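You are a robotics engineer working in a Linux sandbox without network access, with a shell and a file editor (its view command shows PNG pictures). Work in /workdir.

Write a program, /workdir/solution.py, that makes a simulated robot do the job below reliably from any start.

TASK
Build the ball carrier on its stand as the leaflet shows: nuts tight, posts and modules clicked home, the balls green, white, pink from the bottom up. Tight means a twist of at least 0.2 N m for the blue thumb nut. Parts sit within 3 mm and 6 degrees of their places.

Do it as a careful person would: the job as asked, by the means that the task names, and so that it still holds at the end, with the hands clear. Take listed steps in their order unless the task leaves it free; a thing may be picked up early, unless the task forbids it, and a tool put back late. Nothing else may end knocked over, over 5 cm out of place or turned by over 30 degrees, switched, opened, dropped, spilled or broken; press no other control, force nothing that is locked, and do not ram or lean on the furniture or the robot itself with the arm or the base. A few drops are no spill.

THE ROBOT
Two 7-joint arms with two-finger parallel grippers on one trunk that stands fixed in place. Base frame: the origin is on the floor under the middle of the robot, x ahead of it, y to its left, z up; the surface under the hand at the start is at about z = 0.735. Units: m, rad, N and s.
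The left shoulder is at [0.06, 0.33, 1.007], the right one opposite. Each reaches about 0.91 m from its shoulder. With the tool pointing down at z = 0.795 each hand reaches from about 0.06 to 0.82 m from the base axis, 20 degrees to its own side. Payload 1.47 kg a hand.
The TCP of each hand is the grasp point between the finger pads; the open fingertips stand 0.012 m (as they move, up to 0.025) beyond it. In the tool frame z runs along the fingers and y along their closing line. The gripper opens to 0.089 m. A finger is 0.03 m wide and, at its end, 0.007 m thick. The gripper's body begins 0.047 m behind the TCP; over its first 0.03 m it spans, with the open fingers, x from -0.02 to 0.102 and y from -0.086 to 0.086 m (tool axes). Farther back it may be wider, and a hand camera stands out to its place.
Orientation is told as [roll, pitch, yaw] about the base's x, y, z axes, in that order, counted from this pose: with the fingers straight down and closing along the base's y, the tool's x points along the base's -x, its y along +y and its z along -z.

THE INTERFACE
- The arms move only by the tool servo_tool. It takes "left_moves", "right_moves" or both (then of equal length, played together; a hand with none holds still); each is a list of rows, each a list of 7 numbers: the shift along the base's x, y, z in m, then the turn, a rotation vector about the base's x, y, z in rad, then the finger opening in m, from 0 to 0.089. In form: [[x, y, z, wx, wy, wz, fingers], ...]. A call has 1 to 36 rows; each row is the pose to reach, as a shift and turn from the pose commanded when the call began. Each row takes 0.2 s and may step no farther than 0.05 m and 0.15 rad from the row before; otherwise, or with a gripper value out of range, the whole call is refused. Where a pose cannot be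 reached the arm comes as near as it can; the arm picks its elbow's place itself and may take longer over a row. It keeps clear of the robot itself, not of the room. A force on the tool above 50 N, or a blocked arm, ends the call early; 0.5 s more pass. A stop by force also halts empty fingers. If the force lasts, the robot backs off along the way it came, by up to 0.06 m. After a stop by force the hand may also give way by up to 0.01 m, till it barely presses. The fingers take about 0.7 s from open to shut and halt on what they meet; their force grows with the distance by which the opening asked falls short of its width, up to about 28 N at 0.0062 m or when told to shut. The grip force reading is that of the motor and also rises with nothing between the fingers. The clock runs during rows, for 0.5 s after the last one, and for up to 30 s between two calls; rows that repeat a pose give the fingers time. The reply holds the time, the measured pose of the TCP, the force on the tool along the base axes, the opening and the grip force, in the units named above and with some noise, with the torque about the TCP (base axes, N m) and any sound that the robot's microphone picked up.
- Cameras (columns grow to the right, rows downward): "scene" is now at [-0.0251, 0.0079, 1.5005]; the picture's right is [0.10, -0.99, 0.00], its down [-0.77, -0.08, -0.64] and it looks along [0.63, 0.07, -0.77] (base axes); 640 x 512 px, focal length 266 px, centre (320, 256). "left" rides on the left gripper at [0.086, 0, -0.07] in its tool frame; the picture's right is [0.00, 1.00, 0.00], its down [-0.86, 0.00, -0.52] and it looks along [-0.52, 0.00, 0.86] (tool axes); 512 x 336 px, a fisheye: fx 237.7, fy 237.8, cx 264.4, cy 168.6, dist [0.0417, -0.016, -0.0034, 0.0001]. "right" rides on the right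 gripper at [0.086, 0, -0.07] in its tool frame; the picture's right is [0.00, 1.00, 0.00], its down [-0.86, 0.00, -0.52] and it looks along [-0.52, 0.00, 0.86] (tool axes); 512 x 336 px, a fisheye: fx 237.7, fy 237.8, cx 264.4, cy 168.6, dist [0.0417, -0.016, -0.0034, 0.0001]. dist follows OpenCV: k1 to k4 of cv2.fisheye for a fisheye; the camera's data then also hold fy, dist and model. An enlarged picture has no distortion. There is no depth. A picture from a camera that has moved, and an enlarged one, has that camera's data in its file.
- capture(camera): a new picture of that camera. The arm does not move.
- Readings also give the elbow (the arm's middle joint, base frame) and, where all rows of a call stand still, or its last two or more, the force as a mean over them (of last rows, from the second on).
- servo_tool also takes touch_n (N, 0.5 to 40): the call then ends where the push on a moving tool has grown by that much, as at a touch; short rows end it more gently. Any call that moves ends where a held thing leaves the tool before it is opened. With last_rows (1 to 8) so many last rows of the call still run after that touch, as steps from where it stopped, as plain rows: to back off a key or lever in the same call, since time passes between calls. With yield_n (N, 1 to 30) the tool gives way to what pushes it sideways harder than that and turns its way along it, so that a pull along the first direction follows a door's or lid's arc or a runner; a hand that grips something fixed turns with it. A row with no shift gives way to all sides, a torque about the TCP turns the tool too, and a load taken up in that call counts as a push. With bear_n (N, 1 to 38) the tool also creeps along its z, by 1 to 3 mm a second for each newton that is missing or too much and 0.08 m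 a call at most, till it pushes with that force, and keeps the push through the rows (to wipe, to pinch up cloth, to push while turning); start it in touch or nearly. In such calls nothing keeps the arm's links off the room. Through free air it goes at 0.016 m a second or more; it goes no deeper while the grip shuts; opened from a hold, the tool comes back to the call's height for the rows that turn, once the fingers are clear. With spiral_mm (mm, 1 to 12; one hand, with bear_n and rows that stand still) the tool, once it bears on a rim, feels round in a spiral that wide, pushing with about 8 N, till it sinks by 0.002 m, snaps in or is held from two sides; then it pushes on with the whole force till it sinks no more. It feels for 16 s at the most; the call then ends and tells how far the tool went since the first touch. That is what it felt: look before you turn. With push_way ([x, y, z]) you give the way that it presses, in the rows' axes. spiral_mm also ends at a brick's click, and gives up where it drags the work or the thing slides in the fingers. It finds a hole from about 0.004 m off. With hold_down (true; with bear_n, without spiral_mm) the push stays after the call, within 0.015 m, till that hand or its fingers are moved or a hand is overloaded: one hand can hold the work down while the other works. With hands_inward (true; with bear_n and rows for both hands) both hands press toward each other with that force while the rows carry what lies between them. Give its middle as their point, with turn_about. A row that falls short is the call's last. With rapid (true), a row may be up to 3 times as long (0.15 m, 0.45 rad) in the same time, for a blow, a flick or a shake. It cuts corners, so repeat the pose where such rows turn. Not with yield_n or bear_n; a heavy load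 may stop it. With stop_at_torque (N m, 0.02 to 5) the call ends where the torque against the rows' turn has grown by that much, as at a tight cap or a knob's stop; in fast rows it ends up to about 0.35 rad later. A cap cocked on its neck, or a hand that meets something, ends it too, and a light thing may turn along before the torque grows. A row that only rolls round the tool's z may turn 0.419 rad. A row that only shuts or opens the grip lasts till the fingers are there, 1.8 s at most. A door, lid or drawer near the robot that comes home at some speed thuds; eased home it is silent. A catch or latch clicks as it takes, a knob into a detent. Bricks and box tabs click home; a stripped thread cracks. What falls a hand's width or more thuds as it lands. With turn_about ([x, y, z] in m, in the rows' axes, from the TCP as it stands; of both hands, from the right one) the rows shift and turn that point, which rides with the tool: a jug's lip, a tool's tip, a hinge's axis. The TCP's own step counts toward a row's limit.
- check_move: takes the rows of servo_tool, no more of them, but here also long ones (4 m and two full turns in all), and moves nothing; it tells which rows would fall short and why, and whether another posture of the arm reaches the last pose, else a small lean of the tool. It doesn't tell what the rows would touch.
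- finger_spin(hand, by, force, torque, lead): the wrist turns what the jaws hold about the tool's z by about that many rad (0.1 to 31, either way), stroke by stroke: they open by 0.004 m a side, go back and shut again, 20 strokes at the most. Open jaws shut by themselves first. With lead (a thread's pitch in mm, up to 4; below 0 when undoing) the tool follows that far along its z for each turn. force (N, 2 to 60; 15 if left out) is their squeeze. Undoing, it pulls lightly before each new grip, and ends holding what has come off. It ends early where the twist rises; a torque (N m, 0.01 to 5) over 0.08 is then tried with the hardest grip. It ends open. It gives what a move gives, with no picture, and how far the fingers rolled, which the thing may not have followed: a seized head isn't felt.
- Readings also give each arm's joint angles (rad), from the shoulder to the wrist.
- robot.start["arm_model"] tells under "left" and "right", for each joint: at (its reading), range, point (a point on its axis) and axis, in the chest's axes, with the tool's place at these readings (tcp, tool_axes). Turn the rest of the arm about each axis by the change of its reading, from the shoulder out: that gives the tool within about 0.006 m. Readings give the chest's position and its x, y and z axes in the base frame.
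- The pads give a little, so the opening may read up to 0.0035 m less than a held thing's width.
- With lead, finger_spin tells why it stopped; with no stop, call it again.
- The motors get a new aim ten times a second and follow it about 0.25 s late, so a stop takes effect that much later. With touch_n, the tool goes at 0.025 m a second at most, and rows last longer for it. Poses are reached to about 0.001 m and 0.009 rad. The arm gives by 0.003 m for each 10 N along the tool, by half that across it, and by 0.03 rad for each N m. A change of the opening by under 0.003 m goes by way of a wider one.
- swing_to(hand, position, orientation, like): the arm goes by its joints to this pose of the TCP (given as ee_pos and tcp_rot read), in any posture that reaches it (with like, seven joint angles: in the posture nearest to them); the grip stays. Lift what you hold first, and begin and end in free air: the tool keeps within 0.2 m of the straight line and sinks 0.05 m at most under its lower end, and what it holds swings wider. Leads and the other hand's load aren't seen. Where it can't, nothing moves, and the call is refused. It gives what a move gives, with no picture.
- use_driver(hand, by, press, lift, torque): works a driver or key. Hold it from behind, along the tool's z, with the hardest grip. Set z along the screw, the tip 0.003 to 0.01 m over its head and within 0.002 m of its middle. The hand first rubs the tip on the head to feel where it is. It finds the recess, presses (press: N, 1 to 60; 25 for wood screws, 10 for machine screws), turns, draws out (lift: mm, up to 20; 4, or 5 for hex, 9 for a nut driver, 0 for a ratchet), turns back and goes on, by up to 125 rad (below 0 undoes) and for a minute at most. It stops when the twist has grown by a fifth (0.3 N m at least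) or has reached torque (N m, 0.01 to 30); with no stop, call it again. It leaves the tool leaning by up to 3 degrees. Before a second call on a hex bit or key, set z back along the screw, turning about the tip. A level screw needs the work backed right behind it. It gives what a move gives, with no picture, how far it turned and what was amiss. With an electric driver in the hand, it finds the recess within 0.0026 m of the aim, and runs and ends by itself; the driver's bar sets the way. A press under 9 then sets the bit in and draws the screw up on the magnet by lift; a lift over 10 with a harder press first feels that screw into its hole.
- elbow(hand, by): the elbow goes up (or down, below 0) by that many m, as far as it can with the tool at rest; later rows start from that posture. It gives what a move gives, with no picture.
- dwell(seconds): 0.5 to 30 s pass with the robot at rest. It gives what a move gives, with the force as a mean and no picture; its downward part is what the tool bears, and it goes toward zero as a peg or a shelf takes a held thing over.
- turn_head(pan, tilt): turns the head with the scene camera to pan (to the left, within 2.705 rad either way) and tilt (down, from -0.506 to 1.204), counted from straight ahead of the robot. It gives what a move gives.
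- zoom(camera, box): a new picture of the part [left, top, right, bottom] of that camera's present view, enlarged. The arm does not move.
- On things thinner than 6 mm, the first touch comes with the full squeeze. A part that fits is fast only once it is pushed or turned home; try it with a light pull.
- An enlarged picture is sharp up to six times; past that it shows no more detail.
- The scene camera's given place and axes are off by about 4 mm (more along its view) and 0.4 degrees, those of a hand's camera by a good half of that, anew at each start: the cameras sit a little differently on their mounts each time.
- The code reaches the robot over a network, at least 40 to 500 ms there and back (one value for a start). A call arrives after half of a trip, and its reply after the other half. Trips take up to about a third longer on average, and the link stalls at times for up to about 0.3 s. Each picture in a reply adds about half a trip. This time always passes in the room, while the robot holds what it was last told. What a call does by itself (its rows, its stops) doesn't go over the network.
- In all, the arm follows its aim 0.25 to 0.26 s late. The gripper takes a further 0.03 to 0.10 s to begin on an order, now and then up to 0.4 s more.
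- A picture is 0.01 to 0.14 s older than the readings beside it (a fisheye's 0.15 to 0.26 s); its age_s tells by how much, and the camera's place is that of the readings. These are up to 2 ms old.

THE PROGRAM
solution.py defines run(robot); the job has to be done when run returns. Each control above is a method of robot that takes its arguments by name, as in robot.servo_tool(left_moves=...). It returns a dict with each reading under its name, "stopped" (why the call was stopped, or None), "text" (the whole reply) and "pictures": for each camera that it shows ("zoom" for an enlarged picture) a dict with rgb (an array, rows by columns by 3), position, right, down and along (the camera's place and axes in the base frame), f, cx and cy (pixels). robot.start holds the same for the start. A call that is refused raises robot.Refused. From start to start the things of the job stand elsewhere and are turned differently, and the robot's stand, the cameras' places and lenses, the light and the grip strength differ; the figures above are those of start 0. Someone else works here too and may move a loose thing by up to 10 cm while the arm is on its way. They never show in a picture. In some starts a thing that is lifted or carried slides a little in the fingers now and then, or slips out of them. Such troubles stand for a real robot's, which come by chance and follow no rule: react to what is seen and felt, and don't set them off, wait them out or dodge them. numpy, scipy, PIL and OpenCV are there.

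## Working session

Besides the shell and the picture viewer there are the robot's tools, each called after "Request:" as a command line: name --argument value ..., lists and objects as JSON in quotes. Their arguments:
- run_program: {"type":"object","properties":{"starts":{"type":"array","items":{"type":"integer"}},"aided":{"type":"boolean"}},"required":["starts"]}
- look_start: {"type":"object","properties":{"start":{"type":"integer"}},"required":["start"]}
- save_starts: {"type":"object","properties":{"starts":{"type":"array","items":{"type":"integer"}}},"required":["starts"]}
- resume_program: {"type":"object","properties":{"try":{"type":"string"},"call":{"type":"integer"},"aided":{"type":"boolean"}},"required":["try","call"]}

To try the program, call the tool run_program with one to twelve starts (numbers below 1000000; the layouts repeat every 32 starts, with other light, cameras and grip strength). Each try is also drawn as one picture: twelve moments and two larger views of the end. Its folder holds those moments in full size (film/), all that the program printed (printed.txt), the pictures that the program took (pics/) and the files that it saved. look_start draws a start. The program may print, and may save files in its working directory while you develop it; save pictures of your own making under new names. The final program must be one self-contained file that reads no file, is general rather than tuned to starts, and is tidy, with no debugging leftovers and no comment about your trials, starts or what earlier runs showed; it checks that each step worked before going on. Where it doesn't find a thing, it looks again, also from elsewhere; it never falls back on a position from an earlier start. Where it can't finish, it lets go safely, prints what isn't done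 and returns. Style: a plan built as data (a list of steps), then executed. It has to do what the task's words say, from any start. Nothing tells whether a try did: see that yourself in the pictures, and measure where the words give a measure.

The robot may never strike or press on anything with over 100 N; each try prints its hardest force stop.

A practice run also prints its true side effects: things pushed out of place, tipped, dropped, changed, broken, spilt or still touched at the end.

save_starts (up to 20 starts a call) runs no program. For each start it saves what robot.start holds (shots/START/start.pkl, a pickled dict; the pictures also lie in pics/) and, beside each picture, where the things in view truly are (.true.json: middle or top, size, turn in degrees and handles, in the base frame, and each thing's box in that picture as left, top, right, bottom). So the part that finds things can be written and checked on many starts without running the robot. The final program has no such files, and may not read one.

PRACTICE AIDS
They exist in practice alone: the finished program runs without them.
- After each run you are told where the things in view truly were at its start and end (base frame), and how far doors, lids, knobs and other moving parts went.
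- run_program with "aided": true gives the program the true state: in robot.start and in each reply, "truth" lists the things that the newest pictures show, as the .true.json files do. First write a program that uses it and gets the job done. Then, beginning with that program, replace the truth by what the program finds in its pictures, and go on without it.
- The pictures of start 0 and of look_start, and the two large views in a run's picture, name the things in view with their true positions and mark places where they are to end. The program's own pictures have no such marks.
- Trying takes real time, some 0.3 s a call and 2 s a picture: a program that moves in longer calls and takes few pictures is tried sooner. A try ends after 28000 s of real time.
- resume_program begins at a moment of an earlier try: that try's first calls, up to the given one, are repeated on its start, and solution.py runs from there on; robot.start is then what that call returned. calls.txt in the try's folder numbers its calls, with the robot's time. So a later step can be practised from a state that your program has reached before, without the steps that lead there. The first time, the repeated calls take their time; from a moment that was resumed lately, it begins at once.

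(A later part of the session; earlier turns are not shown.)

```bash
cd /workdir && cat src/40_arm.py src/50_world.py src/60_plan.py
```

```text
# -------------------------------------------------------------------- arms

POINTING_DOWN = np.diag([-1.0, 1.0, -1.0])
CAMERA = pose([0.086, 0.0, -0.07], rotation=np.array(
    [[0.0, -0.8557, -0.5174], [1.0, 0.0, 0.0], [0.0, -0.5174, 0.8557]]))
OPEN = 0.089
FINGER_HALF = 15                            # half a finger's width, mm
UPPER_ARM, FOREARM, FOREARM_RADIUS = 0.2977, 0.3512, 0.06
WRIST_BACK, WRIST_ASIDE = 0.247, 0.076      # the wrist's pivot, from the TCP
FOREARM_KINK = 0.2225                       # between the forearm and its rolling axis


def tip_reach(opening):
    """How far the fingertips stand beyond the TCP."""
    return float(np.interp(opening, [0.0, 0.014, 0.034, 0.054, 0.07, 0.089],
                           [0.0245, 0.0252, 0.0248, 0.0223, 0.0188, 0.0125]))


@lru_cache(maxsize=None)
def jaws_shape(opening_mm):
    """The two fingers with their knuckles, in the tool's frame."""
    jaw, tip = opening_mm / 2, tip_reach(opening_mm * MM) / MM
    knuckle = 54 + 0.72 * jaw
    return Shape([block("", (0, side * (jaw + thick / 2), tip - (near + far) / 2), (2 * FINGER_HALF, thick, far - near))
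                  for thick, near, far in ((7.5, 0, 4), (10.5, 4, 8), (13, 8, 42)) for side in BOTH]
                 + [block("", (0, side * (jaw + knuckle) / 2, (tip - 128) / 2), (18, knuckle - jaw, tip + 52))
                    for side in BOTH])


PALM = Shape([block("", (0, 0, -62.5), (40, 104, 29), 4)])
HAND_BODY = Shape(PALM.solids + [block("", (-9, 0, -116), (92, 104, 78), 8), rod("", (0, 0, -222), 88, 134),
                                 block("", (92, 0, -81), (28, 28, 28)), block("", (65, 0, -108), (70, 26, 46))])


@lru_cache(maxsize=None)
def hand_shape(opening_mm):
    """The whole gripper with its camera and the wrist."""
    return Shape(jaws_shape(opening_mm).solids + HAND_BODY.solids)


def tool_axes(yaw, lean=(0, 0, 0)):
    """The axes of a tool that points down at this yaw and is then leant by a rotation vector."""
    return turn(lean) @ turn(UP * yaw) @ POINTING_DOWN


def yaw_and_lean(tool):
    axis = np.cross(-UP, tool[:3, 2])
    lean = unit(axis) * np.arctan2(length(axis), -tool[2, 2])
    return yaw_of(turn(-lean) @ tool[:3, :3] @ POINTING_DOWN), lean


def backed(tool, distance):
    """The tool drawn back along its own axis."""
    return moved(tool, -distance * tool[:3, 2])


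def glide(start, end, step=0.04, angle=0.12):
    """Poses on the straight, shortest way from start (left out) to end."""
    shift, twist = end[:3, 3] - start[:3, 3], turn_between(start, end)
    count = int(max(length(shift) / step, length(twist) / angle)) + 1
    return [moved(start, shift * k / count, twist * k / count) for k in range(1, count + 1)]


@dataclass
class Posture:
    elbow: np.ndarray
    wrist: np.ndarray
    slack: float        # how much farther the arm could stretch
    bend: float         # between forearm and tool; the wrist is singular at 0
    roll: float         # of the last joint; it ends just short of 0 and of a full turn

    def workable(self, slack=0.006, roll=0.2):
        return (self.slack > slack and self.slack < 0.47 and 0.22 < self.bend < 2.4
                and roll < self.roll < 2 * np.pi - roll)


class Arm:
    """One arm with its gripper and camera."""

    def __init__(self, link, side):
        self.link, self.side = link, side
        self.sign = 1 if side == "left" else -1
        self.shoulder = np.array([0.06, self.sign * 0.33, 1.007])
        self.aim = self.tool
        self.opening, self.parked = OPEN, False
        self.shunned = []       # poses of the tool at which something went wrong
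        self.mount = np.eye(4)
        self.bench = View(link.robot.start["pictures"][side]).bench
        self.lens = link.robot.start["pictures"][side]

    def reading(self, name):
        return np.array(self.link.readings[f"{self.side}_{name}"])

    @property
    def tool(self):
        axes = Rotation.from_euler("xyz", self.reading("tcp_rot")).as_matrix() @ POINTING_DOWN
        return pose(self.reading("ee_pos"), rotation=axes)

    @property
    def width(self):
        return float(self.reading("gripper_width"))

    def bearing(self, point):
        return np.arctan2(*(point - self.shoulder)[1::-1])

    def posture(self, tool):
        """How the arm stands, elbow up, with the tool at that pose."""
        axis = tool[:3, 2]
        forearm = unit(self.shoulder - tool[:3, 3]) * [1, 1, 0]
        for _ in range(4):
            aside = unit(forearm - axis * (forearm @ axis))
            wrist = tool[:3, 3] - WRIST_BACK * axis + WRIST_ASIDE * aside
            span = length(self.shoulder - wrist)
            inward = (self.shoulder - wrist) / span
            upward = unit(UP - inward * inward[2])
            rise = np.arccos(np.clip((span ** 2 + FOREARM ** 2 - UPPER_ARM ** 2) / (2 * span * FOREARM), -1, 1))
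            forearm = inward * np.cos(rise + FOREARM_KINK) + upward * np.sin(rise + FOREARM_KINK)
        elbow = wrist + FOREARM * (inward * np.cos(rise) + upward * np.sin(rise))
        bend = np.arccos(np.clip(-forearm @ axis, -1, 1))
        if np.cross(forearm, axis) @ np.cross(inward, upward) > 0:
            bend = -bend
        roll = np.arctan2(aside @ tool[:3, 1], aside @ tool[:3, 0]) % (2 * np.pi)
        return Posture(elbow, wrist, UPPER_ARM + FOREARM - span, bend, roll)

    def sweep(self, start, end, roll=None):
        """Poses from start (left out) to end that turn the wrist the way its end stops allow."""
        (yaw0, lean0), (yaw1, lean1) = yaw_and_lean(start), yaw_and_lean(end)
        roll = self.posture(start).roll if roll is None else roll
        expected = (self.posture(end).roll - roll + self.bearing(end[:3, 3]) - self.bearing(start[:3, 3]))
        twist = expected + wrap(yaw1 - yaw0 - expected)
        shift = end[:3, 3] - start[:3, 3]
        count = int(max(length(shift) / 0.035, (abs(twist) + length(lean1 - lean0)) / 0.13)) + 1
        return [pose(start[:3, 3] + shift * t, rotation=tool_axes(yaw0 + twist * t, lean0 + (lean1 - lean0) * t))
                for t in np.arange(1, count + 1) / count]

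    @property
    def roll(self):
        return np.pi + self.sign * self.reading("joint angles")[6]

    @property
    def twisted(self):
        """Whether the elbow has wandered far to the side."""
        return abs(self.reading("joint angles")[2]) > 1.0

    def follow(self, poses, still=0, **options):
        """Lead the tool through the poses. Gives None, or why it stopped short."""
        poses = list(poses) + [poses[-1]] * still
        while poses:
            rows, line = [], [self.aim]
            for target in poses[:36]:
                twist = turn_between(self.aim, target)
                if rows and length(twist) > 2.9:
                    break
                rows.append([*map(float, target[:3, 3] - self.aim[:3, 3]), *map(float, twist), self.opening])
                line.append(target)
            reply = self.link.call("servo_tool", **{f"{self.side}_moves": rows}, **options)
            trouble = reply["stopped"] or ("out of reach" if "out of reach" in reply["text"] else None)
            self.aim = self.tool if trouble or "bear_n" in options else line[-1]
            if "lies on the row's line" in reply["text"]:
                self.aim = min((at for start, end in zip(line, line[1:]) for at in [start, *glide(start, end, 0.5 * MM)]),
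                               key=lambda at: length(at[:3, 3] - self.aim[:3, 3]))
            if trouble:
                return trouble
            poses = poses[len(rows):]
        return None

    def slide(self, target, step=0.03, still=0, **options):
        return self.follow(glide(self.aim, target, step), still, **options)

    def swing(self, tool):
        """Go by the joints to a pose in free air, with the elbow up. Tells whether that worked."""
        posture = self.posture(tool)
        like = [-self.sign * self.bearing(posture.wrist), 0, 0, 1.7, 0, 1.4, self.sign * (posture.roll - np.pi)]
        angles = Rotation.from_matrix(tool[:3, :3] @ POINTING_DOWN).as_euler("xyz")
        try:
            self.link.call("swing_to", hand=self.side, position=tool[:3, 3].tolist(),
                           orientation=angles.tolist(), like=[float(angle) for angle in like])
        except self.link.robot.Refused as refusal:
            log("refused", refusal)
            return False
        there = length(self.tool[:3, 3] - tool[:3, 3]) < 2.5 * MM and length(turn_between(self.tool, tool)) < 0.015
        self.aim = tool if there else self.tool
        return there

    def set_fingers(self, opening, rows=1):
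        self.opening = float(np.clip(opening, 0.0, OPEN))
        return self.follow([self.aim] * rows)

    def look(self, points, border=8):
        """An enlarged view of the points through this arm's camera."""
        camera = self.tool @ CAMERA
        lens = dict(self.lens, position=camera[:3, 3], right=camera[:3, 0], down=camera[:3, 1], along=camera[:3, 2])
        pixels = View(lens, bench=self.bench).project(points)
        view = View(self.link.zoom(self.side, pixels, border, self.lens), self.mount, self.bench)
        view.jaws = [(jaws_shape(round(self.width / MM)), self.tool), (PALM, self.tool)]
        return view


class Link:
    """The robot's controls, with the newest readings and sounds."""

    def __init__(self, robot):
        self.robot = robot
        self.readings = robot.start
        self.sounds = []

    def call(self, control, **arguments):
        reply = getattr(self.robot, control)(**arguments)
        if "left_ee_pos" in reply:
            self.readings = reply
        for line in reply["text"].splitlines():
            if line.startswith("heard:"):
                self.sounds += re.findall("snap|pop|thud|crack", line)
        return reply

    def zoom(self, camera, pixels, border, lens):
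        """An enlarged picture of the box round these pixels."""
        size = np.array(lens["rgb"].shape[1::-1])
        middle = np.clip((pixels.min(0) + pixels.max(0)) / 2, 24, size - 24)
        half = np.maximum((pixels.max(0) - pixels.min(0)) / 2 + border, 40)
        box = [*np.maximum(middle - half, 0), *np.minimum(middle + half, size)]
        return self.call("zoom", camera=camera, box=[int(v) for v in box])["pictures"]["zoom"]
# ------------------------------------------------------- world and planning

LOOK_BACK = 0.07        # how far before a grasp the hand stops to look
LIFT = 0.03             # how far a part goes straight up before it travels
LET_GO = 0.007          # how much the jaws open to leave a part
MARGIN = 0.018          # what a travelling hand keeps from everything
CRUISE_Z = 0.8          # nothing travels lower
CHEAP = 0.1             # costs that differ by less count as the same


class Trouble(Exception):
    """A move went wrong; it can be tried again after a fresh look round."""


@dataclass(eq=False)
class Thing:
    name: str
    frame: np.ndarray
    state: str = "loose"        # or "fixed", "held", "lost", "built"

    @property
    def shape(self):
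        return SHAPES[self.name]

    @property
    def middle(self):
        return apply(self.frame, self.shape.middle)

    @property
    def skin(self):
        return apply(self.frame, self.shape.skin)


class World:
    """What is known to stand on the bench."""

    def __init__(self):
        self.things = []

    def named(self, name, state=None):
        return [thing for thing in self.things if thing.name == name and state in (None, thing.state)]

    def one(self, name):
        return self.named(name)[0]

    def standing(self, *left_out):
        return [thing for thing in self.things if thing.state not in ("held", "lost") and thing not in left_out]

    def others(self, *left_out):
        return [(thing.shape, thing.frame) for thing in self.standing(*left_out)]

    def cloud(self, *left_out):
        return np.vstack([np.zeros((0, 3))] + [thing.skin for thing in self.standing(*left_out)])


@dataclass
class Grasp:
    tool: np.ndarray        # in the part's frame
    width: float
    kind: tuple             # grasps of one kind differ only by a symmetry of the part
    lean: float             # of the part in the hand, degrees
    cost: float
    reach: float            # how far the fingers go in from where they could first meet the part


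@lru_cache(maxsize=None)
def grasps_of(name):
    """All the ways to take a part, cheapest first."""
    result = []
    for rank, grip in enumerate(GRIPS[name]):
        for yaw, roll, lean in product(grip.yaws, grip.rolls, (0, -10, 10, -20, 20, -30, 30, -42, 42)):
            axes = tool_axes(np.radians(yaw)) @ turn(np.radians([roll, 0, 0])) @ turn(np.radians([0, lean, 0]))
            slope, steep = abs(axes[2, 0]), -axes[2, 2]
            too_low = grip.floor - (grip.middle[2] - grip.depth * steep - FINGER_HALF * slope)
            aside = np.clip(too_low / max(slope, 1e-6), 0, 9) * (slope > 1e-6)
            depth = grip.depth - max(0, too_low - aside * slope) / steep
            shift = axes @ [aside * np.sign(axes[2, 0]), 0, depth - tip_reach(grip.width * MM) / MM]
            kind = (rank, yaw % (360 // FOLDS[name]) if name in FOLDS else 0, lean)
            result.append(Grasp(pose((grip.middle + shift) * MM, rotation=axes), grip.width * MM,
                                () if name.endswith("ball") else kind, lean,
                                0.4 * rank + (lean / 16) ** 2 + (roll / 22) ** 2,
                                (depth + FINGER_HALF * slope - grip.middle[2]) * MM + SHAPES[name].high[2]))
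    return sorted(result, key=lambda grasp: grasp.cost)


def lowest(shape, frame):
    """How high above the bench a shape begins."""
    return apply(frame, shape.hull)[:, 2].min() - TABLE_Z


def clearance(arm, tool, opening, cloud, load=None, enough=0.02):
    """How far the hand, the forearm and a load (its shape and pose in the hand) keep from a cloud."""
    gap = hand_shape(round(opening / MM)).gap(tool, cloud, min(enough, lowest(HAND_BODY, tool)))
    if load:
        gap = load[0].gap(tool @ load[1], cloud, gap) if gap > 0 else gap
    posture = arm.posture(tool)
    tall = cloud[cloud[:, 2] > posture.wrist[2] - 0.09] - posture.wrist
    forearm = unit(posture.elbow - posture.wrist)
    beside = tall - np.clip(tall @ forearm, 0, FOREARM)[:, None] * forearm
    return min(gap, length(beside).min(initial=1) - FOREARM_RADIUS)


def around(cloud, point):
    """The part of a cloud that a hand working at the point could meet."""
    return cloud[length(cloud[:, :2] - point[:2]) < 0.15 + 1.5 * (cloud[:, 2] - TABLE_Z)]


def strain(arm, tools):
    """A cost for how near the arm comes to its limits at these poses; infinite beyond them."""
    postures = [arm.posture(tool) for tool in tools]
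    other_arm = min(length((point - arm.shoulder * [1, -1, 1])[:2]) for point in (tools[0][:3, 3], postures[0].wrist))
    if other_arm < 0.27 or not all(posture.workable() for posture in postures):
        return np.inf
    failures = sum(length(tools[0][:3, 3] - tool[:3, 3]) < 0.03 and length(turn_between(tools[0], tool)) < 0.4
                   for tool in arm.shunned)
    return 2 * failures + max(max(0, 1 - posture.slack / 0.035) ** 2 * 3 + max(0, abs(posture.roll - np.pi) - 2.3) * 2
                              + max(0, 0.45 - posture.bend) * 5 for posture in postures)


def crowding(gap):
    return (max(0, 6 * MM - gap) / (2.5 * MM)) ** 2


def blindness(tool, point, cloud):
    """A cost for what stands in the hand camera's line of sight to a point."""
    line = apply(tool, CAMERA[:3, 3]) - point
    tall = cloud[cloud[:, 2] > point[2] + 0.04] - point
    beside = tall - np.clip(tall @ line / (line @ line), 0, 1)[:, None] * line
    return 1 - length(beside).min(initial=0.012) / 0.012


def pick_cost(arm, thing, grasp, cloud):
    """The cost of taking a thing in that way, and the opening with which to come down on it."""
    tool = thing.frame @ grasp.tool
    lifted = moved(tool, UP * LIFT)
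    cost = strain(arm, [tool, backed(tool, LOOK_BACK), lifted])
    if cost == np.inf or hand_shape(round(grasp.width / MM) + 5).gap(tool, thing.skin, MM) < 0:
        return np.inf, None
    if any(thing.shape.gap(moved(thing.frame, UP * rise), cloud, MM) < 0 for rise in (0.015, LIFT)):
        return np.inf, None
    cost += blindness(backed(tool, LOOK_BACK), thing.frame[:3, 3], cloud)
    best = np.inf, None
    for spare in (14 * MM, 8 * MM):
        opening = grasp.width + spare
        if clearance(arm, tool, opening, cloud, enough=2 * MM) > 1.2 * MM:
            gap = min(clearance(arm, at, opening, cloud, enough=6 * MM)
                      for at in (backed(tool, 5 * MM), backed(tool, 0.03), backed(tool, LOOK_BACK), lifted))
            if gap > 1.5 * MM:
                best = min(best, (cost + crowding(min(gap, spare / 2)), opening))
            if gap >= 6 * MM:
                break
    return best


def place_cost(arm, grasp, berth, cloud):
    """The cost of bringing a part, held in that way, down to a berth."""
    tool = berth.frame @ grasp.tool
    hover = moved(tool, UP * berth.hover)
    if berth.spun and grasp.lean:
        return np.inf
    cost = strain(arm, [tool, hover, backed(tool, LOOK_BACK)])
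    opening = grasp.width + LET_GO
    if cost == np.inf or clearance(arm, tool, opening, cloud, enough=MM) < 0.5 * MM:
        return np.inf
    poses = [moved(tool, UP * 5 * MM), hover, backed(tool, 0.025), backed(tool, LOOK_BACK)]
    poses += [moved(poses[0], rotation_vector=UP * yaw) for yaw in np.arange(1, 8 * berth.spun) * np.pi / 4]
    gap = min(clearance(arm, at, opening, cloud, enough=6 * MM) for at in poses)
    return cost + crowding(gap) + 2.5 * blindness(hover, berth.frame[:3, 3], cloud) if gap > MM else np.inf


@dataclass
class Berth:
    """Where a part is let go, and from how far above it comes down."""
    frame: np.ndarray
    hover: float = 0.03
    spun: bool = False


@dataclass
class Move:
    arm: Arm
    thing: Thing
    pick: Grasp
    opening: float
    place: Grasp
    cost: float


def best_move(arms, thing, berth, cloud, bound=np.inf):
    """The cheapest way for one hand to take a thing and, if a berth is given, bring it there."""
    best, places = None, {}
    round_thing = around(cloud, thing.middle)
    for pick, arm in product(grasps_of(thing.name), arms):
        if pick.cost + places.get((arm, pick.kind), [0])[0] >= bound - CHEAP:
            continue
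        cost, opening = pick_cost(arm, thing, pick, round_thing)
        if pick.cost + cost < bound:
            if (arm, pick.kind) not in places:
                places[arm, pick.kind] = best_place(arm, thing.name, pick.kind, berth, cloud) if berth else (0, None)
            total = pick.cost + cost + places[arm, pick.kind][0]
            if total < bound:
                best, bound = Move(arm, thing, pick, opening, places[arm, pick.kind][1], total), total
    return best


def best_place(arm, name, kind, berth, cloud):
    best, cloud = (np.inf, None), around(cloud, berth.frame[:3, 3])
    for grasp in grasps_of(name):
        if grasp.kind == kind and grasp.cost < best[0] - CHEAP:
            best = min(best, (grasp.cost + place_cost(arm, grasp, berth, cloud), grasp), key=lambda one: one[0])
    return best


def raised(arm, tool, height):
    """The tool lifted to at least that height, and drawn in as far as the arm's reach asks for."""
    tool = moved(tool, UP * max(0, height - tool[2, 3]))
    inward = unit((arm.shoulder - tool[:3, 3]) * [1, 1, 0])
    for _ in range(30):
        if arm.posture(tool).slack > 0.005:
            break
        tool = moved(tool, 0.01 * inward)
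    return tool


def route(arm, start, goal, roll, opening, cloud, load=None):
    """Poses that lead up from start, across and down to goal as low as is safe, or None."""
    ends = [clearance(arm, end, opening, cloud, load, MARGIN) for end in (start, goal)]
    best, least = None, 0.6 * MARGIN
    hanging = max(end[2, 3] - TABLE_Z - lowest(load[0], end @ load[1]) for end in (start, goal)) if load else 0
    for height in np.arange(max(min(start[2, 3], goal[2, 3]), CRUISE_Z + max(hanging, 0.025)), 1.3, 0.035):
        first, last = raised(arm, start, height), raised(arm, goal, height)
        legs = [glide(start, first, 0.02), arm.sweep(first, last, roll), glide(last, goal, 0.02)]
        spare = np.inf
        for leg, allowance in ((1, 0), (0, MARGIN - ends[0]), (2, MARGIN - ends[1])):
            for tool in legs[leg]:
                if spare < least or not arm.posture(tool).workable(0, -1):
                    spare = -np.inf
                    break
                spare = min(spare, clearance(arm, tool, opening, cloud, load, MARGIN) + allowance)
        if spare > least:
            best, least = legs[0] + [first] + legs[1] + [last] + legs[2], spare
        if least > 0.9 * MARGIN:
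            break
    return best
# -------------------------------------------------------------------- plan

@dataclass(frozen=True)
class Step:
    """One part of the leaflet; measures are in mm."""
    part: str
    base: str           # the thing that it is aimed at
    place: tuple        # in the base's frame
    joint: str          # "rest", "click", "thread" or "fall"
    entry: float        # how far above its place it first meets the carrier
    release: float = 0  # how far above its place it is let go

    def target(self, world):
        """The part's final pose, whether or not its base is in place yet."""
        base = world.one(self.base)
        frame = base.frame if base.state in ("fixed", "built") else PLAN[turn_of(self.base)].target(world)
        return frame @ pose(np.multiply(self.place, MM))

    def berth(self, world):
        return Berth(moved(self.target(world), UP * self.release * MM),
                     (self.entry - self.release + 14) * MM, self.joint == "thread")


PLAN = [
    Step("chassis", "stand", (0, 0, 22), "rest", 9),
    *[Step("wheelset", "chassis", (x, 0, -11.5), "fall", 11, 5) for x in AXLES_X],
    Step("deck", "chassis", (0, 0, 24), "rest", 22),
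    *[Step("nut", "deck", (x, 0, 10), "thread", 11.6) for x in STUDS_X],
    Step("headlamp", "deck", (-116, 0, 10), "click", 6),
    Step("motor", "deck", (110, 0, 10), "click", 6),
    Step("battery", "deck", (38, 0, 10), "click", 6),
    Step("receiver", "deck", (38, 0, 34), "click", 6),
    *[Step("post", "deck", (RACK_X + x, y, 10), "click", 9.5) for x, y in SQUARE],
    Step("teal frame", "deck", (RACK_X, 0, 80), "fall", 105, 45),
    Step("purple frame", "deck", (RACK_X, 0, 162), "rest", 23),
    Step("green ball", "deck", (RACK_X, 0, 10), "fall", 160, 149),
    Step("white ball", "deck", (RACK_X, 0, 62), "fall", 108, 97),
    Step("pink ball", "deck", (RACK_X, 0, 114), "fall", 56, 45),
    Step("cross", "deck", (RACK_X, 0, 172), "rest", 13),
]


def turn_of(name):
    """The index of the last step that takes a part of that name."""
    return max(index for index, step in enumerate(PLAN) if step.part == name)
```

```bash
cd /workdir && cat src/70_eyes.py src/80_handling.py
```

```text
# ------------------------------------------------------------------ looking

WORK_AREA = np.array([[0.24, -0.5], [0.92, 0.66]])
FIXTURES = ("post holder", "ball tray", "wheel tray")
SWING_Z = 1.1                                # the tool is above all things, even if it dips
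SURE = 0.55                                  # a search's score that leaves no doubt
PROPPED = (1, 1, 6 * MM, 0.04, 0.04, 1)      # the freedom of a thing that may lie on a tray


class Mover:
    """Takes the hands from place to place, one at a time and clear of all that is known."""

    def __init__(self, link, world):
        self.link, self.world = link, world
        self.arms = [Arm(link, side) for side in ("left", "right")]

    def travel(self, arm, goal, load=None):
        for other in self.arms:
            if other is not arm:
                self.park(other)
        if load is None and (arm.parked or arm.twisted):
            self.swing(arm, raised(arm, goal, SWING_Z))
        arm.parked = False
        self.lead(arm, goal, load)

    def lead(self, arm, goal, load=None):
        path = route(arm, arm.aim, goal, arm.roll, max(arm.opening, arm.width), self.world.cloud(), load)
        if path is None:
            raise Trouble("no clear way for the hand")
        stop = arm.follow(path, still=1)
        if stop and (stop != "out of reach" or length(arm.tool[:3, 3] - goal[:3, 3]) > 0.01):
            raise Trouble(stop)

    def swing(self, arm, goal):
        """Take an empty hand up above all things, and there into a fresh posture."""
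        if arm.aim[2, 3] < SWING_Z - 0.01:
            top = raised(arm, arm.aim, SWING_Z)
            arm.follow(route(arm, arm.aim, top, arm.roll, arm.width, self.world.cloud())
                       or glide(arm.aim, backed(arm.aim, LOOK_BACK)) + glide(backed(arm.aim, LOOK_BACK), top))
        return arm.tool[2, 3] > SWING_Z - 0.02 and arm.swing(goal)

    def park(self, arm):
        """Take an arm out of the way and out of the head's view."""
        goal = pose([0.27, arm.sign * 0.54, SWING_Z], rotation=tool_axes(arm.sign * 2.6))
        if not arm.parked and not self.swing(arm, goal):
            self.lead(arm, goal)
        arm.parked = True

    def vantage(self, arms, point, distance, yaws=np.arange(0, 360, 30)):
        """A hand and its pose for a steep look at the point; the yaws count from the arm's bearing."""
        best, cloud = (np.inf, None, None), around(self.world.cloud(), point)
        ray = np.array([-0.375, 0, 0.927])
        for lean, yaw, arm in product((0, 20, -20, 40, -40), yaws, arms):
            axes = tool_axes(arm.bearing(point) + np.radians(yaw)) @ turn([0, np.radians(lean), 0])
            tool = pose(point - axes @ (CAMERA[:3, 3] + distance * ray), rotation=axes)
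            cost = (lean / 25) ** 2 + 10 * (1 + (axes @ ray)[2]) + strain(arm, [tool]) + 0.3 * arm.parked
            if cost < best[0] and clearance(arm, tool, OPEN, cloud) > MARGIN:
                best = cost, arm, tool
        return best[1:]


class Lookout:
    """Keeps the world up to date by the head's camera and the hands'."""

    def __init__(self, link, world, mover):
        self.link, self.world, self.mover = link, world, mover
        self.mount = np.eye(4)
        self.lens = self.view = None

    def overview(self):
        """The whole work area from the head, with the arms out of the way."""
        for arm in self.mover.arms:
            self.mover.park(arm)
        if self.lens is None:
            self.link.call("turn_head", pan=0.08, tilt=0.9)
            self.lens = self.link.call("capture", camera="scene")["pictures"]["scene"]
        corners = View(self.lens).project(np.array([[x, y, TABLE_Z] for x, y in product(*WORK_AREA.T)]))
        (left, top), (right, bottom) = corners.min(0).astype(int), corners.max(0).astype(int)
        width = int(0.56 * (right - left))
        top = (top + bottom) // 2 - int(0.45 * width)
        tiles = [self.link.call("zoom", camera="scene", box=[int(x), int(top), int(x + width), int(top + 0.8 * width)])
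                 for x in (left, right - width)]
        self.view = View(stitched(*(tile["pictures"]["zoom"] for tile in tiles)), self.mount)
        return self.view

    def peek(self, arms, point, distance, radius, **options):
        """A hand's view of a patch of the bench, or None if no hand gets there."""
        arm, tool = self.mover.vantage(arms, point, distance, **options)
        if arm is None:
            return None
        arm.opening = OPEN
        self.mover.travel(arm, tool)
        return arm.look(point + radius * np.array([[1, 0, 0], [-1, 0, 0], [0, 1, 0], [0, -1, 0]]))

    def spot(self, view, name, centre, half_spans, least=SURE, itself=None):
        """The pose of a thing of that name in a view, at a place that no other is known to fill."""
        known = self.world.standing(itself)
        for frame, score in search(view, name, centre, half_spans, self.world.others(itself)):
            body = apply(frame, SHAPES[name].skin[::5])
            if score > least and all(other.shape.gap(other.frame, body, MM) > -6 * MM and (
                    other.name != name or length(other.frame[:3, 3] - frame[:3, 3]) > 0.02) for other in known):
                return frame
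        return None

    def seek(self, name, itself=None, least=SURE):
        """The pose of a thing: looked for from the head, then by the hands all over the work area."""
        centre, half_spans = WORK_AREA.mean(0), np.ptp(WORK_AREA, axis=0) / 2
        frame = self.spot(self.view, name, centre, half_spans, least, itself)
        if frame is not None:
            return frame
        patches = [np.array([x, y, TABLE_Z]) for x in (0.72, 0.42) for y in (-0.27, 0.05, 0.4)]
        hint = self.spot(self.view, name, centre, half_spans, 0.35, itself)
        for patch in patches if hint is None else [hint[:3, 3], *patches]:
            view = self.peek(self.mover.arms, patch, 0.36, 0.22)
            frame = view and self.spot(view, name, patch, (0.22, 0.22), SURE, itself)
            if frame is not None:
                return frame
        raise Trouble(f"the {name} is nowhere to be seen")

    def survey(self):
        """Find the fixtures and all the parts, and set the cameras right. Tells that it is through."""
        world, view = self.world, self.overview()
        world.things.clear()
        world.things.append(Thing("stand", self.seek("stand"), "fixed"))
        for aside in (0.01, 0.8):
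            guess = pose(world.one("stand").frame[:3, 3] + [0.145, aside, 0])
            frame = locate(view, "leaflet", guess, 0.09, 0.15)[0]
            world.things.append(Thing("leaflet", locate(view, "leaflet", frame, 0.02, 0.04)[0], "fixed"))
        for name in FIXTURES:
            world.things.append(Thing(name, self.seek(name, least=0.47), "fixed"))
        world.things += [Thing("post", world.one("post holder").frame @ pose([x * MM, 0, 0.015])) for x in HOLDER_X]
        unseen = [step.part for step in PLAN if step.part != "post"] + ["gear"]
        for name in sorted(unseen, key=lambda name: name == "white ball"):
            frame = self.spot(view, name, WORK_AREA.mean(0), np.ptp(WORK_AREA, axis=0) / 2)
            if frame is not None:
                world.things.append(Thing(name, frame, "fixed" if name == "gear" else "loose"))
                unseen.remove(name)
        if "deck" in unseen:
            world.things.append(Thing("deck", self.seek("deck")))
            unseen.remove("deck")
        for arm in self.mover.arms[::-1]:
            self.calibrate_hand(arm)
        self.calibrate_head()
        for name in unseen:
            if name != "gear":
                world.things.append(Thing(name, self.seek(name)))
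        return True

    def calibrate_hand(self, arm):
        """Measure how a hand's camera sits, by looking at both ends of the deck from two sides."""
        deck = self.world.one("deck")
        for _ in range(3):
            views = [self.peek([arm], apply(deck.frame, [x, 0, 0.01]), 0.19, 0.085, yaws=yaws)
                     for x, yaws in ((-0.06, (90, 60)), (0.06, (90, 60)), (0.06, (270, 240)), (-0.06, (270, 240)))]
            views = [view for view in views if view]
            if len(views) > 2:
                others = self.world.others(deck)
                start = locate(views[0], "deck", deck.frame, 0.025, 0.05, others)[0]
                mount, frame, share = calibrate(views, deck.shape, start, others)
                log("calibrated", arm.side, len(views), share, mount[:3, 3] / MM, np.degrees(turn_between(np.eye(4), mount)), frame)
                if share > 0.6:
                    arm.mount = mount
                    return
            self.refresh()
        raise Trouble("a hand's camera could not be set right")

    def calibrate_head(self):
        """Correct the head's camera, and all that it found, by what the hands see of the fixtures."""
        eye, axes = self.view.eye, self.view.frame[:3, :3]
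        rows, offsets, measured = [], [], {}
        for thing in map(self.world.one, ("wheel tray", "stand", "post holder")):
            view = self.peek(self.mover.arms, thing.middle, 0.2 if thing.name == "stand" else 0.3, thing.shape.radius + 0.02)
            frame, share = locate(view, thing.name, thing.frame, 0.025, 0.04, self.world.others(thing)) if view else (None, 0)
            log("fixture", thing.name, share, frame, thing.frame)
            if share > 0.4:
                measured[thing] = frame
                for end in (thing.shape.low, thing.shape.high):
                    seen, true = apply(thing.frame, end), apply(frame, end)
                    for normal in np.linalg.svd([seen - eye])[2][1:]:
                        rows.append(np.hstack([normal @ axes, np.cross(seen - eye, normal) @ axes]))
                        offsets.append((true - seen) @ normal)
        if self.world.one("stand") not in measured:
            raise Trouble("the stand could not be measured")
        step = robust_step(np.array(rows), np.array(offsets), 0.1, 0.03, [4 * MM] * 3 + [0.007] * 3, np.zeros(6))
        change = self.view.frame @ pose(step[:3], rotation=turn(step[3:])) @ inverse(self.view.frame)
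        self.mount = self.mount @ pose(step[:3], rotation=turn(step[3:]))
        self.view.remount(self.mount)
        for thing in self.world.things:
            ray = apply(change, thing.middle) - self.view.eye
            shift = self.view.eye + ray * (thing.middle[2] - self.view.eye[2]) / ray[2] - thing.middle
            thing.frame = measured.get(thing, moved(thing.frame, shift, UP * yaw_of(change)))
        for post, x in zip(self.world.named("post"), HOLDER_X):
            post.frame = self.world.one("post holder").frame @ pose([x * MM, 0, 0.015])

    def refresh(self):
        """Check from the head that the loose parts lie where they were; look for those that do not."""
        view = self.overview()
        for thing in self.world.things:
            if thing.state == "loose" and thing.name != "post" or thing.name == "gear":
                share = locate(view, thing.name, thing.frame, 5 * MM, 0.04, self.world.others(thing))[1]
                if share < 0.45:
                    frame = self.spot(view, thing.name, thing.middle, (0.16, 0.16), SURE, thing)
                    log("doubt", thing.name, share, thing.frame, frame)
                    thing.frame = thing.frame if frame is None else frame
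        for thing in self.world.things:
            if thing.state == "lost":
                thing.frame, thing.state = self.seek(thing.name, thing), "loose"
                log("found", thing.name, thing.frame)

    def inspect(self, arm, thing):
        """Measure a loose thing from close by. Tells whether it is there."""
        view = arm.look(apply(thing.frame, thing.shape.hull), 22)
        others = self.world.others(thing)
        if thing.name == "post":
            frame, share = locate(view, "post", thing.frame, 4 * MM, 0, others, (1, 1, MM, 0.02, 0.02, 1e-5))
        else:
            found = search(view, thing.name, thing.middle, (thing.shape.radius + 0.02,) * 2, others, 2, False)
            frame, share = found[0] if found else (thing.frame, 0)
            if any(tray.shape.gap(tray.frame, apply(frame, thing.shape.skin), MM) < MM
                   for tray in map(self.world.one, FIXTURES)):
                frame, share = fit([view], thing.shape, frame, PROPPED if thing.name in FOLDS else PROPPED[:3] + (1e-5,) * 3, others)
        log("inspect", thing.name, share, frame, thing.frame)
        if share > 0.45:
            off = yaw_of(frame) - yaw_of(thing.frame)
            same = off - wrap(off, 2 * np.pi / FOLDS[thing.name]) if thing.name in FOLDS else off
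            thing.frame = frame @ pose(yaw=-same)
        return share > 0.45
# ---------------------------------------------------------------- handling

SQUEEZE = 0.02                                           # how far short of a part's width the jaws aim
KEPT = (MM, 0.5 * MM, 0.1 * MM, 0.003, 0.003, 0.01)      # how far off a held part may be, tool axes
SLID = (3 * MM, 0.5 * MM, 3 * MM, 0.02, 0.1, 0.02)       # the same for one that has slid
SEATED = 3 * MM                                          # a part that stops no higher is down
THREAD_PITCH = 1.25                                      # mm
TIGHT = 0.35                                             # N m
# Where a part is offered, try after try: mm from its place along the tool's x and y.
PROBES = ((0, 0), (0, 0), (1.5, 0), (-1.5, 0), (0, 0), (0, 1.2), (0, -1.2), (2.8, 0), (-2.8, 0))


@dataclass
class Hold:
    """A part in a hand."""
    arm: Arm
    thing: Thing
    pose: np.ndarray        # in the tool's frame
    width: float
    origin: np.ndarray      # where it was taken from

    @property
    def load(self):
        return self.thing.shape, self.pose

    @property
    def frame(self):
        return self.arm.tool @ self.pose

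    @property
    def gripped(self):
        return abs(self.arm.width - self.width) < 3 * MM

    def tool_for(self, frame):
        return frame @ inverse(self.pose)

    def aim_for(self, point):
        """The aim that brings the part's foot to a point without turning the tool."""
        arm = self.arm
        return moved(arm.aim, point - arm.aim[:3, 3] - arm.tool[:3, :3] @ self.pose[:3, 3])

    def height(self, place):
        """How far the part stands above a place."""
        return (apply(self.frame, self.thing.shape.middle) - apply(place, self.thing.shape.middle))[2]

    def check(self):
        if not self.gripped:
            raise Trouble(f"the {self.thing.name} has left the hand")


def near(points, point, radius):
    return points[length(points[:, :2] - point[:2]) < radius]


def tilt_of(frame):
    return np.arccos(np.clip(frame[2, 2], -1, 1))


class Handler:
    """Takes parts, carries them and lets them go."""

    def __init__(self, link, world, mover, lookout):
        self.link, self.world, self.mover, self.lookout = link, world, mover, lookout
        self.hold = None

    def take(self, move):
        """Look at a part from close by, grip it and lift it."""
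        arm, thing = move.arm, move.thing
        arm.opening = move.opening
        self.mover.travel(arm, backed(thing.frame @ move.pick.tool, LOOK_BACK))
        if not self.lookout.inspect(arm, thing):
            thing.state = "lost"
            raise Trouble(f"the {thing.name} is not where it was")
        tool = thing.frame @ move.pick.tool
        cost, opening = pick_cost(arm, thing, move.pick, around(self.world.cloud(thing), thing.middle))
        if cost > move.cost + 4 or length(turn_between(arm.tool, tool)) > 0.3:
            raise Trouble(f"the {thing.name} lies otherwise than was planned for")
        arm.opening = opening
        start, before = backed(tool, LOOK_BACK), backed(tool, min(LOOK_BACK, move.pick.reach + 8 * MM))
        if (arm.follow(glide(arm.aim, start, 0.02) + glide(start, before, 0.015), still=1)
                or arm.slide(tool, 0.005, still=1, touch_n=4)):
            raise Trouble(f"a finger met something on its way to the {thing.name}")
        arm.set_fingers(move.pick.width - SQUEEZE)
        log("closed", arm.width / MM, move.pick.width / MM, arm.reading("finger_force"), (arm.tool[:3, 3] - tool[:3, 3]) / MM, "elbow", (arm.reading("elbow") - arm.posture(arm.tool).elbow) / MM)
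        if not -4.5 * MM < arm.width - move.pick.width < 2 * MM:
            raise Trouble(f"the jaws did not close on the {thing.name}")
        in_hand, symmetry = inverse(arm.tool) @ thing.frame, move.pick.tool @ inverse(move.place.tool)
        in_hand[1, 3] = inverse(move.pick.tool)[1, 3]
        self.hold = Hold(arm, thing, in_hand @ symmetry, arm.width, thing.frame @ symmetry)
        thing.state = "held"
        if arm.slide(moved(arm.aim, UP * LIFT), 0.008):
            raise Trouble(f"the {thing.name} did not come up")
        self.hold.check()
        return self.hold

    def carry(self, hold, tool):
        """Take a part somewhere, and see there how it sits in the hand."""
        arm, shape, others = hold.arm, hold.thing.shape, self.world.others()
        self.mover.travel(arm, tool, hold.load)
        hold.check()
        if hold.thing.name.endswith("ball"):
            return
        skin = apply(hold.frame, shape.skin)
        views = [arm.look(near(skin, arm.tool[:3, 3], 0.075), 16)]
        if hold.thing.name == "post":
            views.append(arm.look(skin[shape.skin[:, 2] < 0.075], 8))
        kept, share = fit(views, shape, hold.frame, KEPT, others, (2, 1.2, 1.2), arm.tool[:3, :3])
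        slid, slid_share = fit(views, shape, hold.frame, SLID, others, (6, 4, 3, 2, 1.2, 1.2), arm.tool[:3, :3])
        log("review", hold.frame, "kept", share, kept, "slid", slid_share, slid, arm.width / MM)
        if max(share, slid_share) > 0.25:
            hold.pose = inverse(arm.tool) @ (kept if share > 0.6 * slid_share else slid)

    def let_go(self, hold, frame, state):
        """Open the jaws and draw the hand back."""
        arm = hold.arm
        hold.thing.frame, hold.thing.state, self.hold = frame, state, None
        arm.set_fingers(max(arm.width, hold.width + MM + LET_GO))
        arm.slide(backed(arm.aim, LOOK_BACK), 0.012, still=1)

    def offer(self, hold, place, height, probe=(0, 0)):
        """Bring a part upright over a place, and down to that height. Gives the place as it is aimed at."""
        arm = hold.arm
        aimed = moved(place, arm.tool[:3, :2] @ np.multiply(probe, MM) * [1, 1, 0])
        level = max(height, hold.height(place))
        arm.slide(hold.tool_for(moved(aimed, UP * level)), 0.015, still=1)
        arm.slide(hold.aim_for(aimed[:3, 3] + UP * height), 0.005, still=1, touch_n=3)
        log("above", hold.frame, aimed)
        return aimed

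    def lower(self, hold, place, height, touch=3):
        """Go straight down till the part is at that height above a place, or touches. Gives its height."""
        arm = hold.arm
        arm.slide(moved(arm.aim, UP * (height - hold.height(place))), 2 * MM, touch_n=touch)
        log("lowered", hold.height(place) / MM, hold.frame, arm.reading("contact_force"), arm.reading("moment"))
        hold.check()
        return hold.height(place)

    def lift_off(self, hold, place, height):
        """Draw a part straight up to that height above a place."""
        hold.arm.slide(moved(hold.arm.aim, UP * max(0, height - hold.height(place))), 0.005)

    def put_down(self, hold, frame):
        """Set a part down on the bench or in its holder."""
        for probe in PROBES if hold.thing.name == "post" else PROBES[:1]:
            self.lift_off(hold, frame, 0.02)
            self.carry(hold, hold.tool_for(moved(frame, UP * LIFT)))
            self.offer(hold, frame, 13 * MM, probe)
            if self.lower(hold, frame, -4 * MM) < 2 * SEATED:
                break
        self.let_go(hold, frame, "loose")

    def sight(self, hold, base, berth):
        """Carry a part to its berth's side, and measure the base from there with the same hand."""
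        arm, point = hold.arm, berth.frame[:3, 3]
        tool = hold.tool_for(moved(berth.frame, UP * berth.hover))
        if hold.thing.shape.radius > 0.1:
            cloud = around(self.world.cloud(), point)
            tool = min((moved(tool, side * 0.075 * tool[:3, 1] + UP * rise) for side in BOTH for rise in (0, 0.03)),
                       key=lambda at: strain(arm, [at]) + crowding(clearance(arm, at, arm.width, cloud, hold.load) - 0.012))
        self.carry(hold, tool)
        view = arm.look(near(base.skin, point, 0.085), 12)
        others = self.world.others(base) + [(hold.thing.shape, hold.frame)]
        frame, share = fit([view], base.shape, base.frame, LYING, others, (4, 3, 2, 1.2, 1.2))
        log("sight", base.name, share, frame, base.frame)
        if share < 0.4:
            raise Trouble(f"the {base.name} could not be measured")
        change = frame @ inverse(base.frame)
        for thing in self.world.things:
            if thing is base or thing.state == base.state == "built":
                thing.frame = squared(change @ thing.frame)

    def mount(self, hold, step):
        """Bring a held part to its place on the carrier and join it there."""
        arm, entry = hold.arm, step.entry * MM
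        for probe in PROBES:
            self.sight(hold, self.world.one(step.base), step.berth(self.world))
            place = step.target(self.world)
            if step.joint == "thread" and tilt_of(POINTING_DOWN @ hold.pose[:3, :3]) > 0.06:
                raise Trouble(f"the {step.part} sits askew in the hand")
            self.offer(hold, place, entry + 4 * MM, probe)
            if getattr(self, step.joint)(hold, step, place):
                break
            log("foot", step.part == "post" and bool(arm.look(apply(hold.frame, hold.thing.shape.skin[hold.thing.shape.skin[:, 2] < 0.03]), 8)), hold.frame, place)
            sagged = hold.height(place) - entry
            if 1.5 * MM < sagged < 8 * MM:
                hold.pose = inverse(arm.tool) @ moved(hold.frame, -UP * sagged)
            self.lift_off(hold, place, entry + 14 * MM)
        else:
            raise Trouble(f"the {step.part} did not go home")
        log("seated", step.part == "post" and bool(arm.look(apply(hold.frame, hold.thing.shape.skin[hold.thing.shape.skin[:, 2] < 0.03]), 8)), hold.frame, place)
        self.let_go(hold, place, "built")
        view = arm.look(near(hold.thing.skin, place[:3, 3], 0.085), 22)
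        frame, share = fit([view], hold.thing.shape, place, (3 * MM,) * 3 + (0.05,) * 3, self.world.others(hold.thing), (5, 3, 2, 1.2, 1.2))
        log("verify", share, frame, place)

    def rest(self, hold, step, place):
        """Lower a part till it lies on the one below; a long one may feel its way onto its pegs."""
        if self.lower(hold, place, -3 * MM) > SEATED and hold.thing.shape.radius > 0.1:
            hold.arm.follow([hold.arm.aim] * 6, bear_n=10, push_way=[0, 0, -1], spiral_mm=3)
            log("pressed", hold.height(place) / MM, hold.frame, hold.arm.reading("contact_force"))
            hold.check()
        return hold.height(place) < 1.5 * SEATED

    def fall(self, hold, step, place):
        """Lower a part as far as the hand can go with it."""
        height = self.lower(hold, place, step.release * MM)
        return height < step.release * MM + SEATED or step.part == "wheelset" and height < (step.entry - 1) * MM

    def click(self, hold, step, place):
        """Push a part down, each time harder, till it is heard to snap."""
        heard = len(self.link.sounds)
        for force in (3, 7, 12):
            if self.lower(hold, place, -(2 + 0.6 * force) * MM, force) > (step.entry - 2) * MM:
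                return False
            if self.link.sounds[heard:][-1:] == ["snap"] and hold.height(place) < 1.5 * SEATED:
                return True
        return False

    def thread(self, hold, step, place):
        """Set a nut on its stud and spin it down till it is tight."""
        arm = hold.arm
        if self.lower(hold, place, 0) > (step.entry - 1.5) * MM:
            return False
        for _ in range(8):
            reply = self.link.call("finger_spin", hand=arm.side, by=13, force=15, torque=TIGHT, lead=THREAD_PITCH)
            arm.aim, arm.opening = arm.tool, arm.width
            log("spun", hold.height(place) / MM, hold.frame, arm.reading("contact_force"), arm.width / MM)
            if "twist" in reply["text"] or arm.width < hold.width:
                break
            centre = [*place[:2, 3], arm.aim[2, 3] + max(0, -hold.height(place))]
            arm.slide(pose(centre, rotation=tool_axes(yaw_and_lean(arm.aim)[0])), still=1)
        if "twist" not in reply["text"] or hold.height(place) > 1.5 * SEATED:
            raise Trouble("the nut did not come tight")
        return True

    def recover(self):
        """After a trouble: put back what is held, and get the hands clear."""
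        hold = self.hold
        if hold and hold.gripped:
            self.lift_off(hold, hold.frame, LIFT)
            self.put_down(hold, hold.origin)
        elif hold:
            hold.thing.frame, hold.thing.state, self.hold = hold.frame, "lost", None
        for arm in self.mover.arms:
            if not arm.parked:
                arm.set_fingers(max(arm.opening, arm.width + LET_GO))
                arm.slide(raised(arm, backed(arm.aim, 0.04), 0), 0.012)
```

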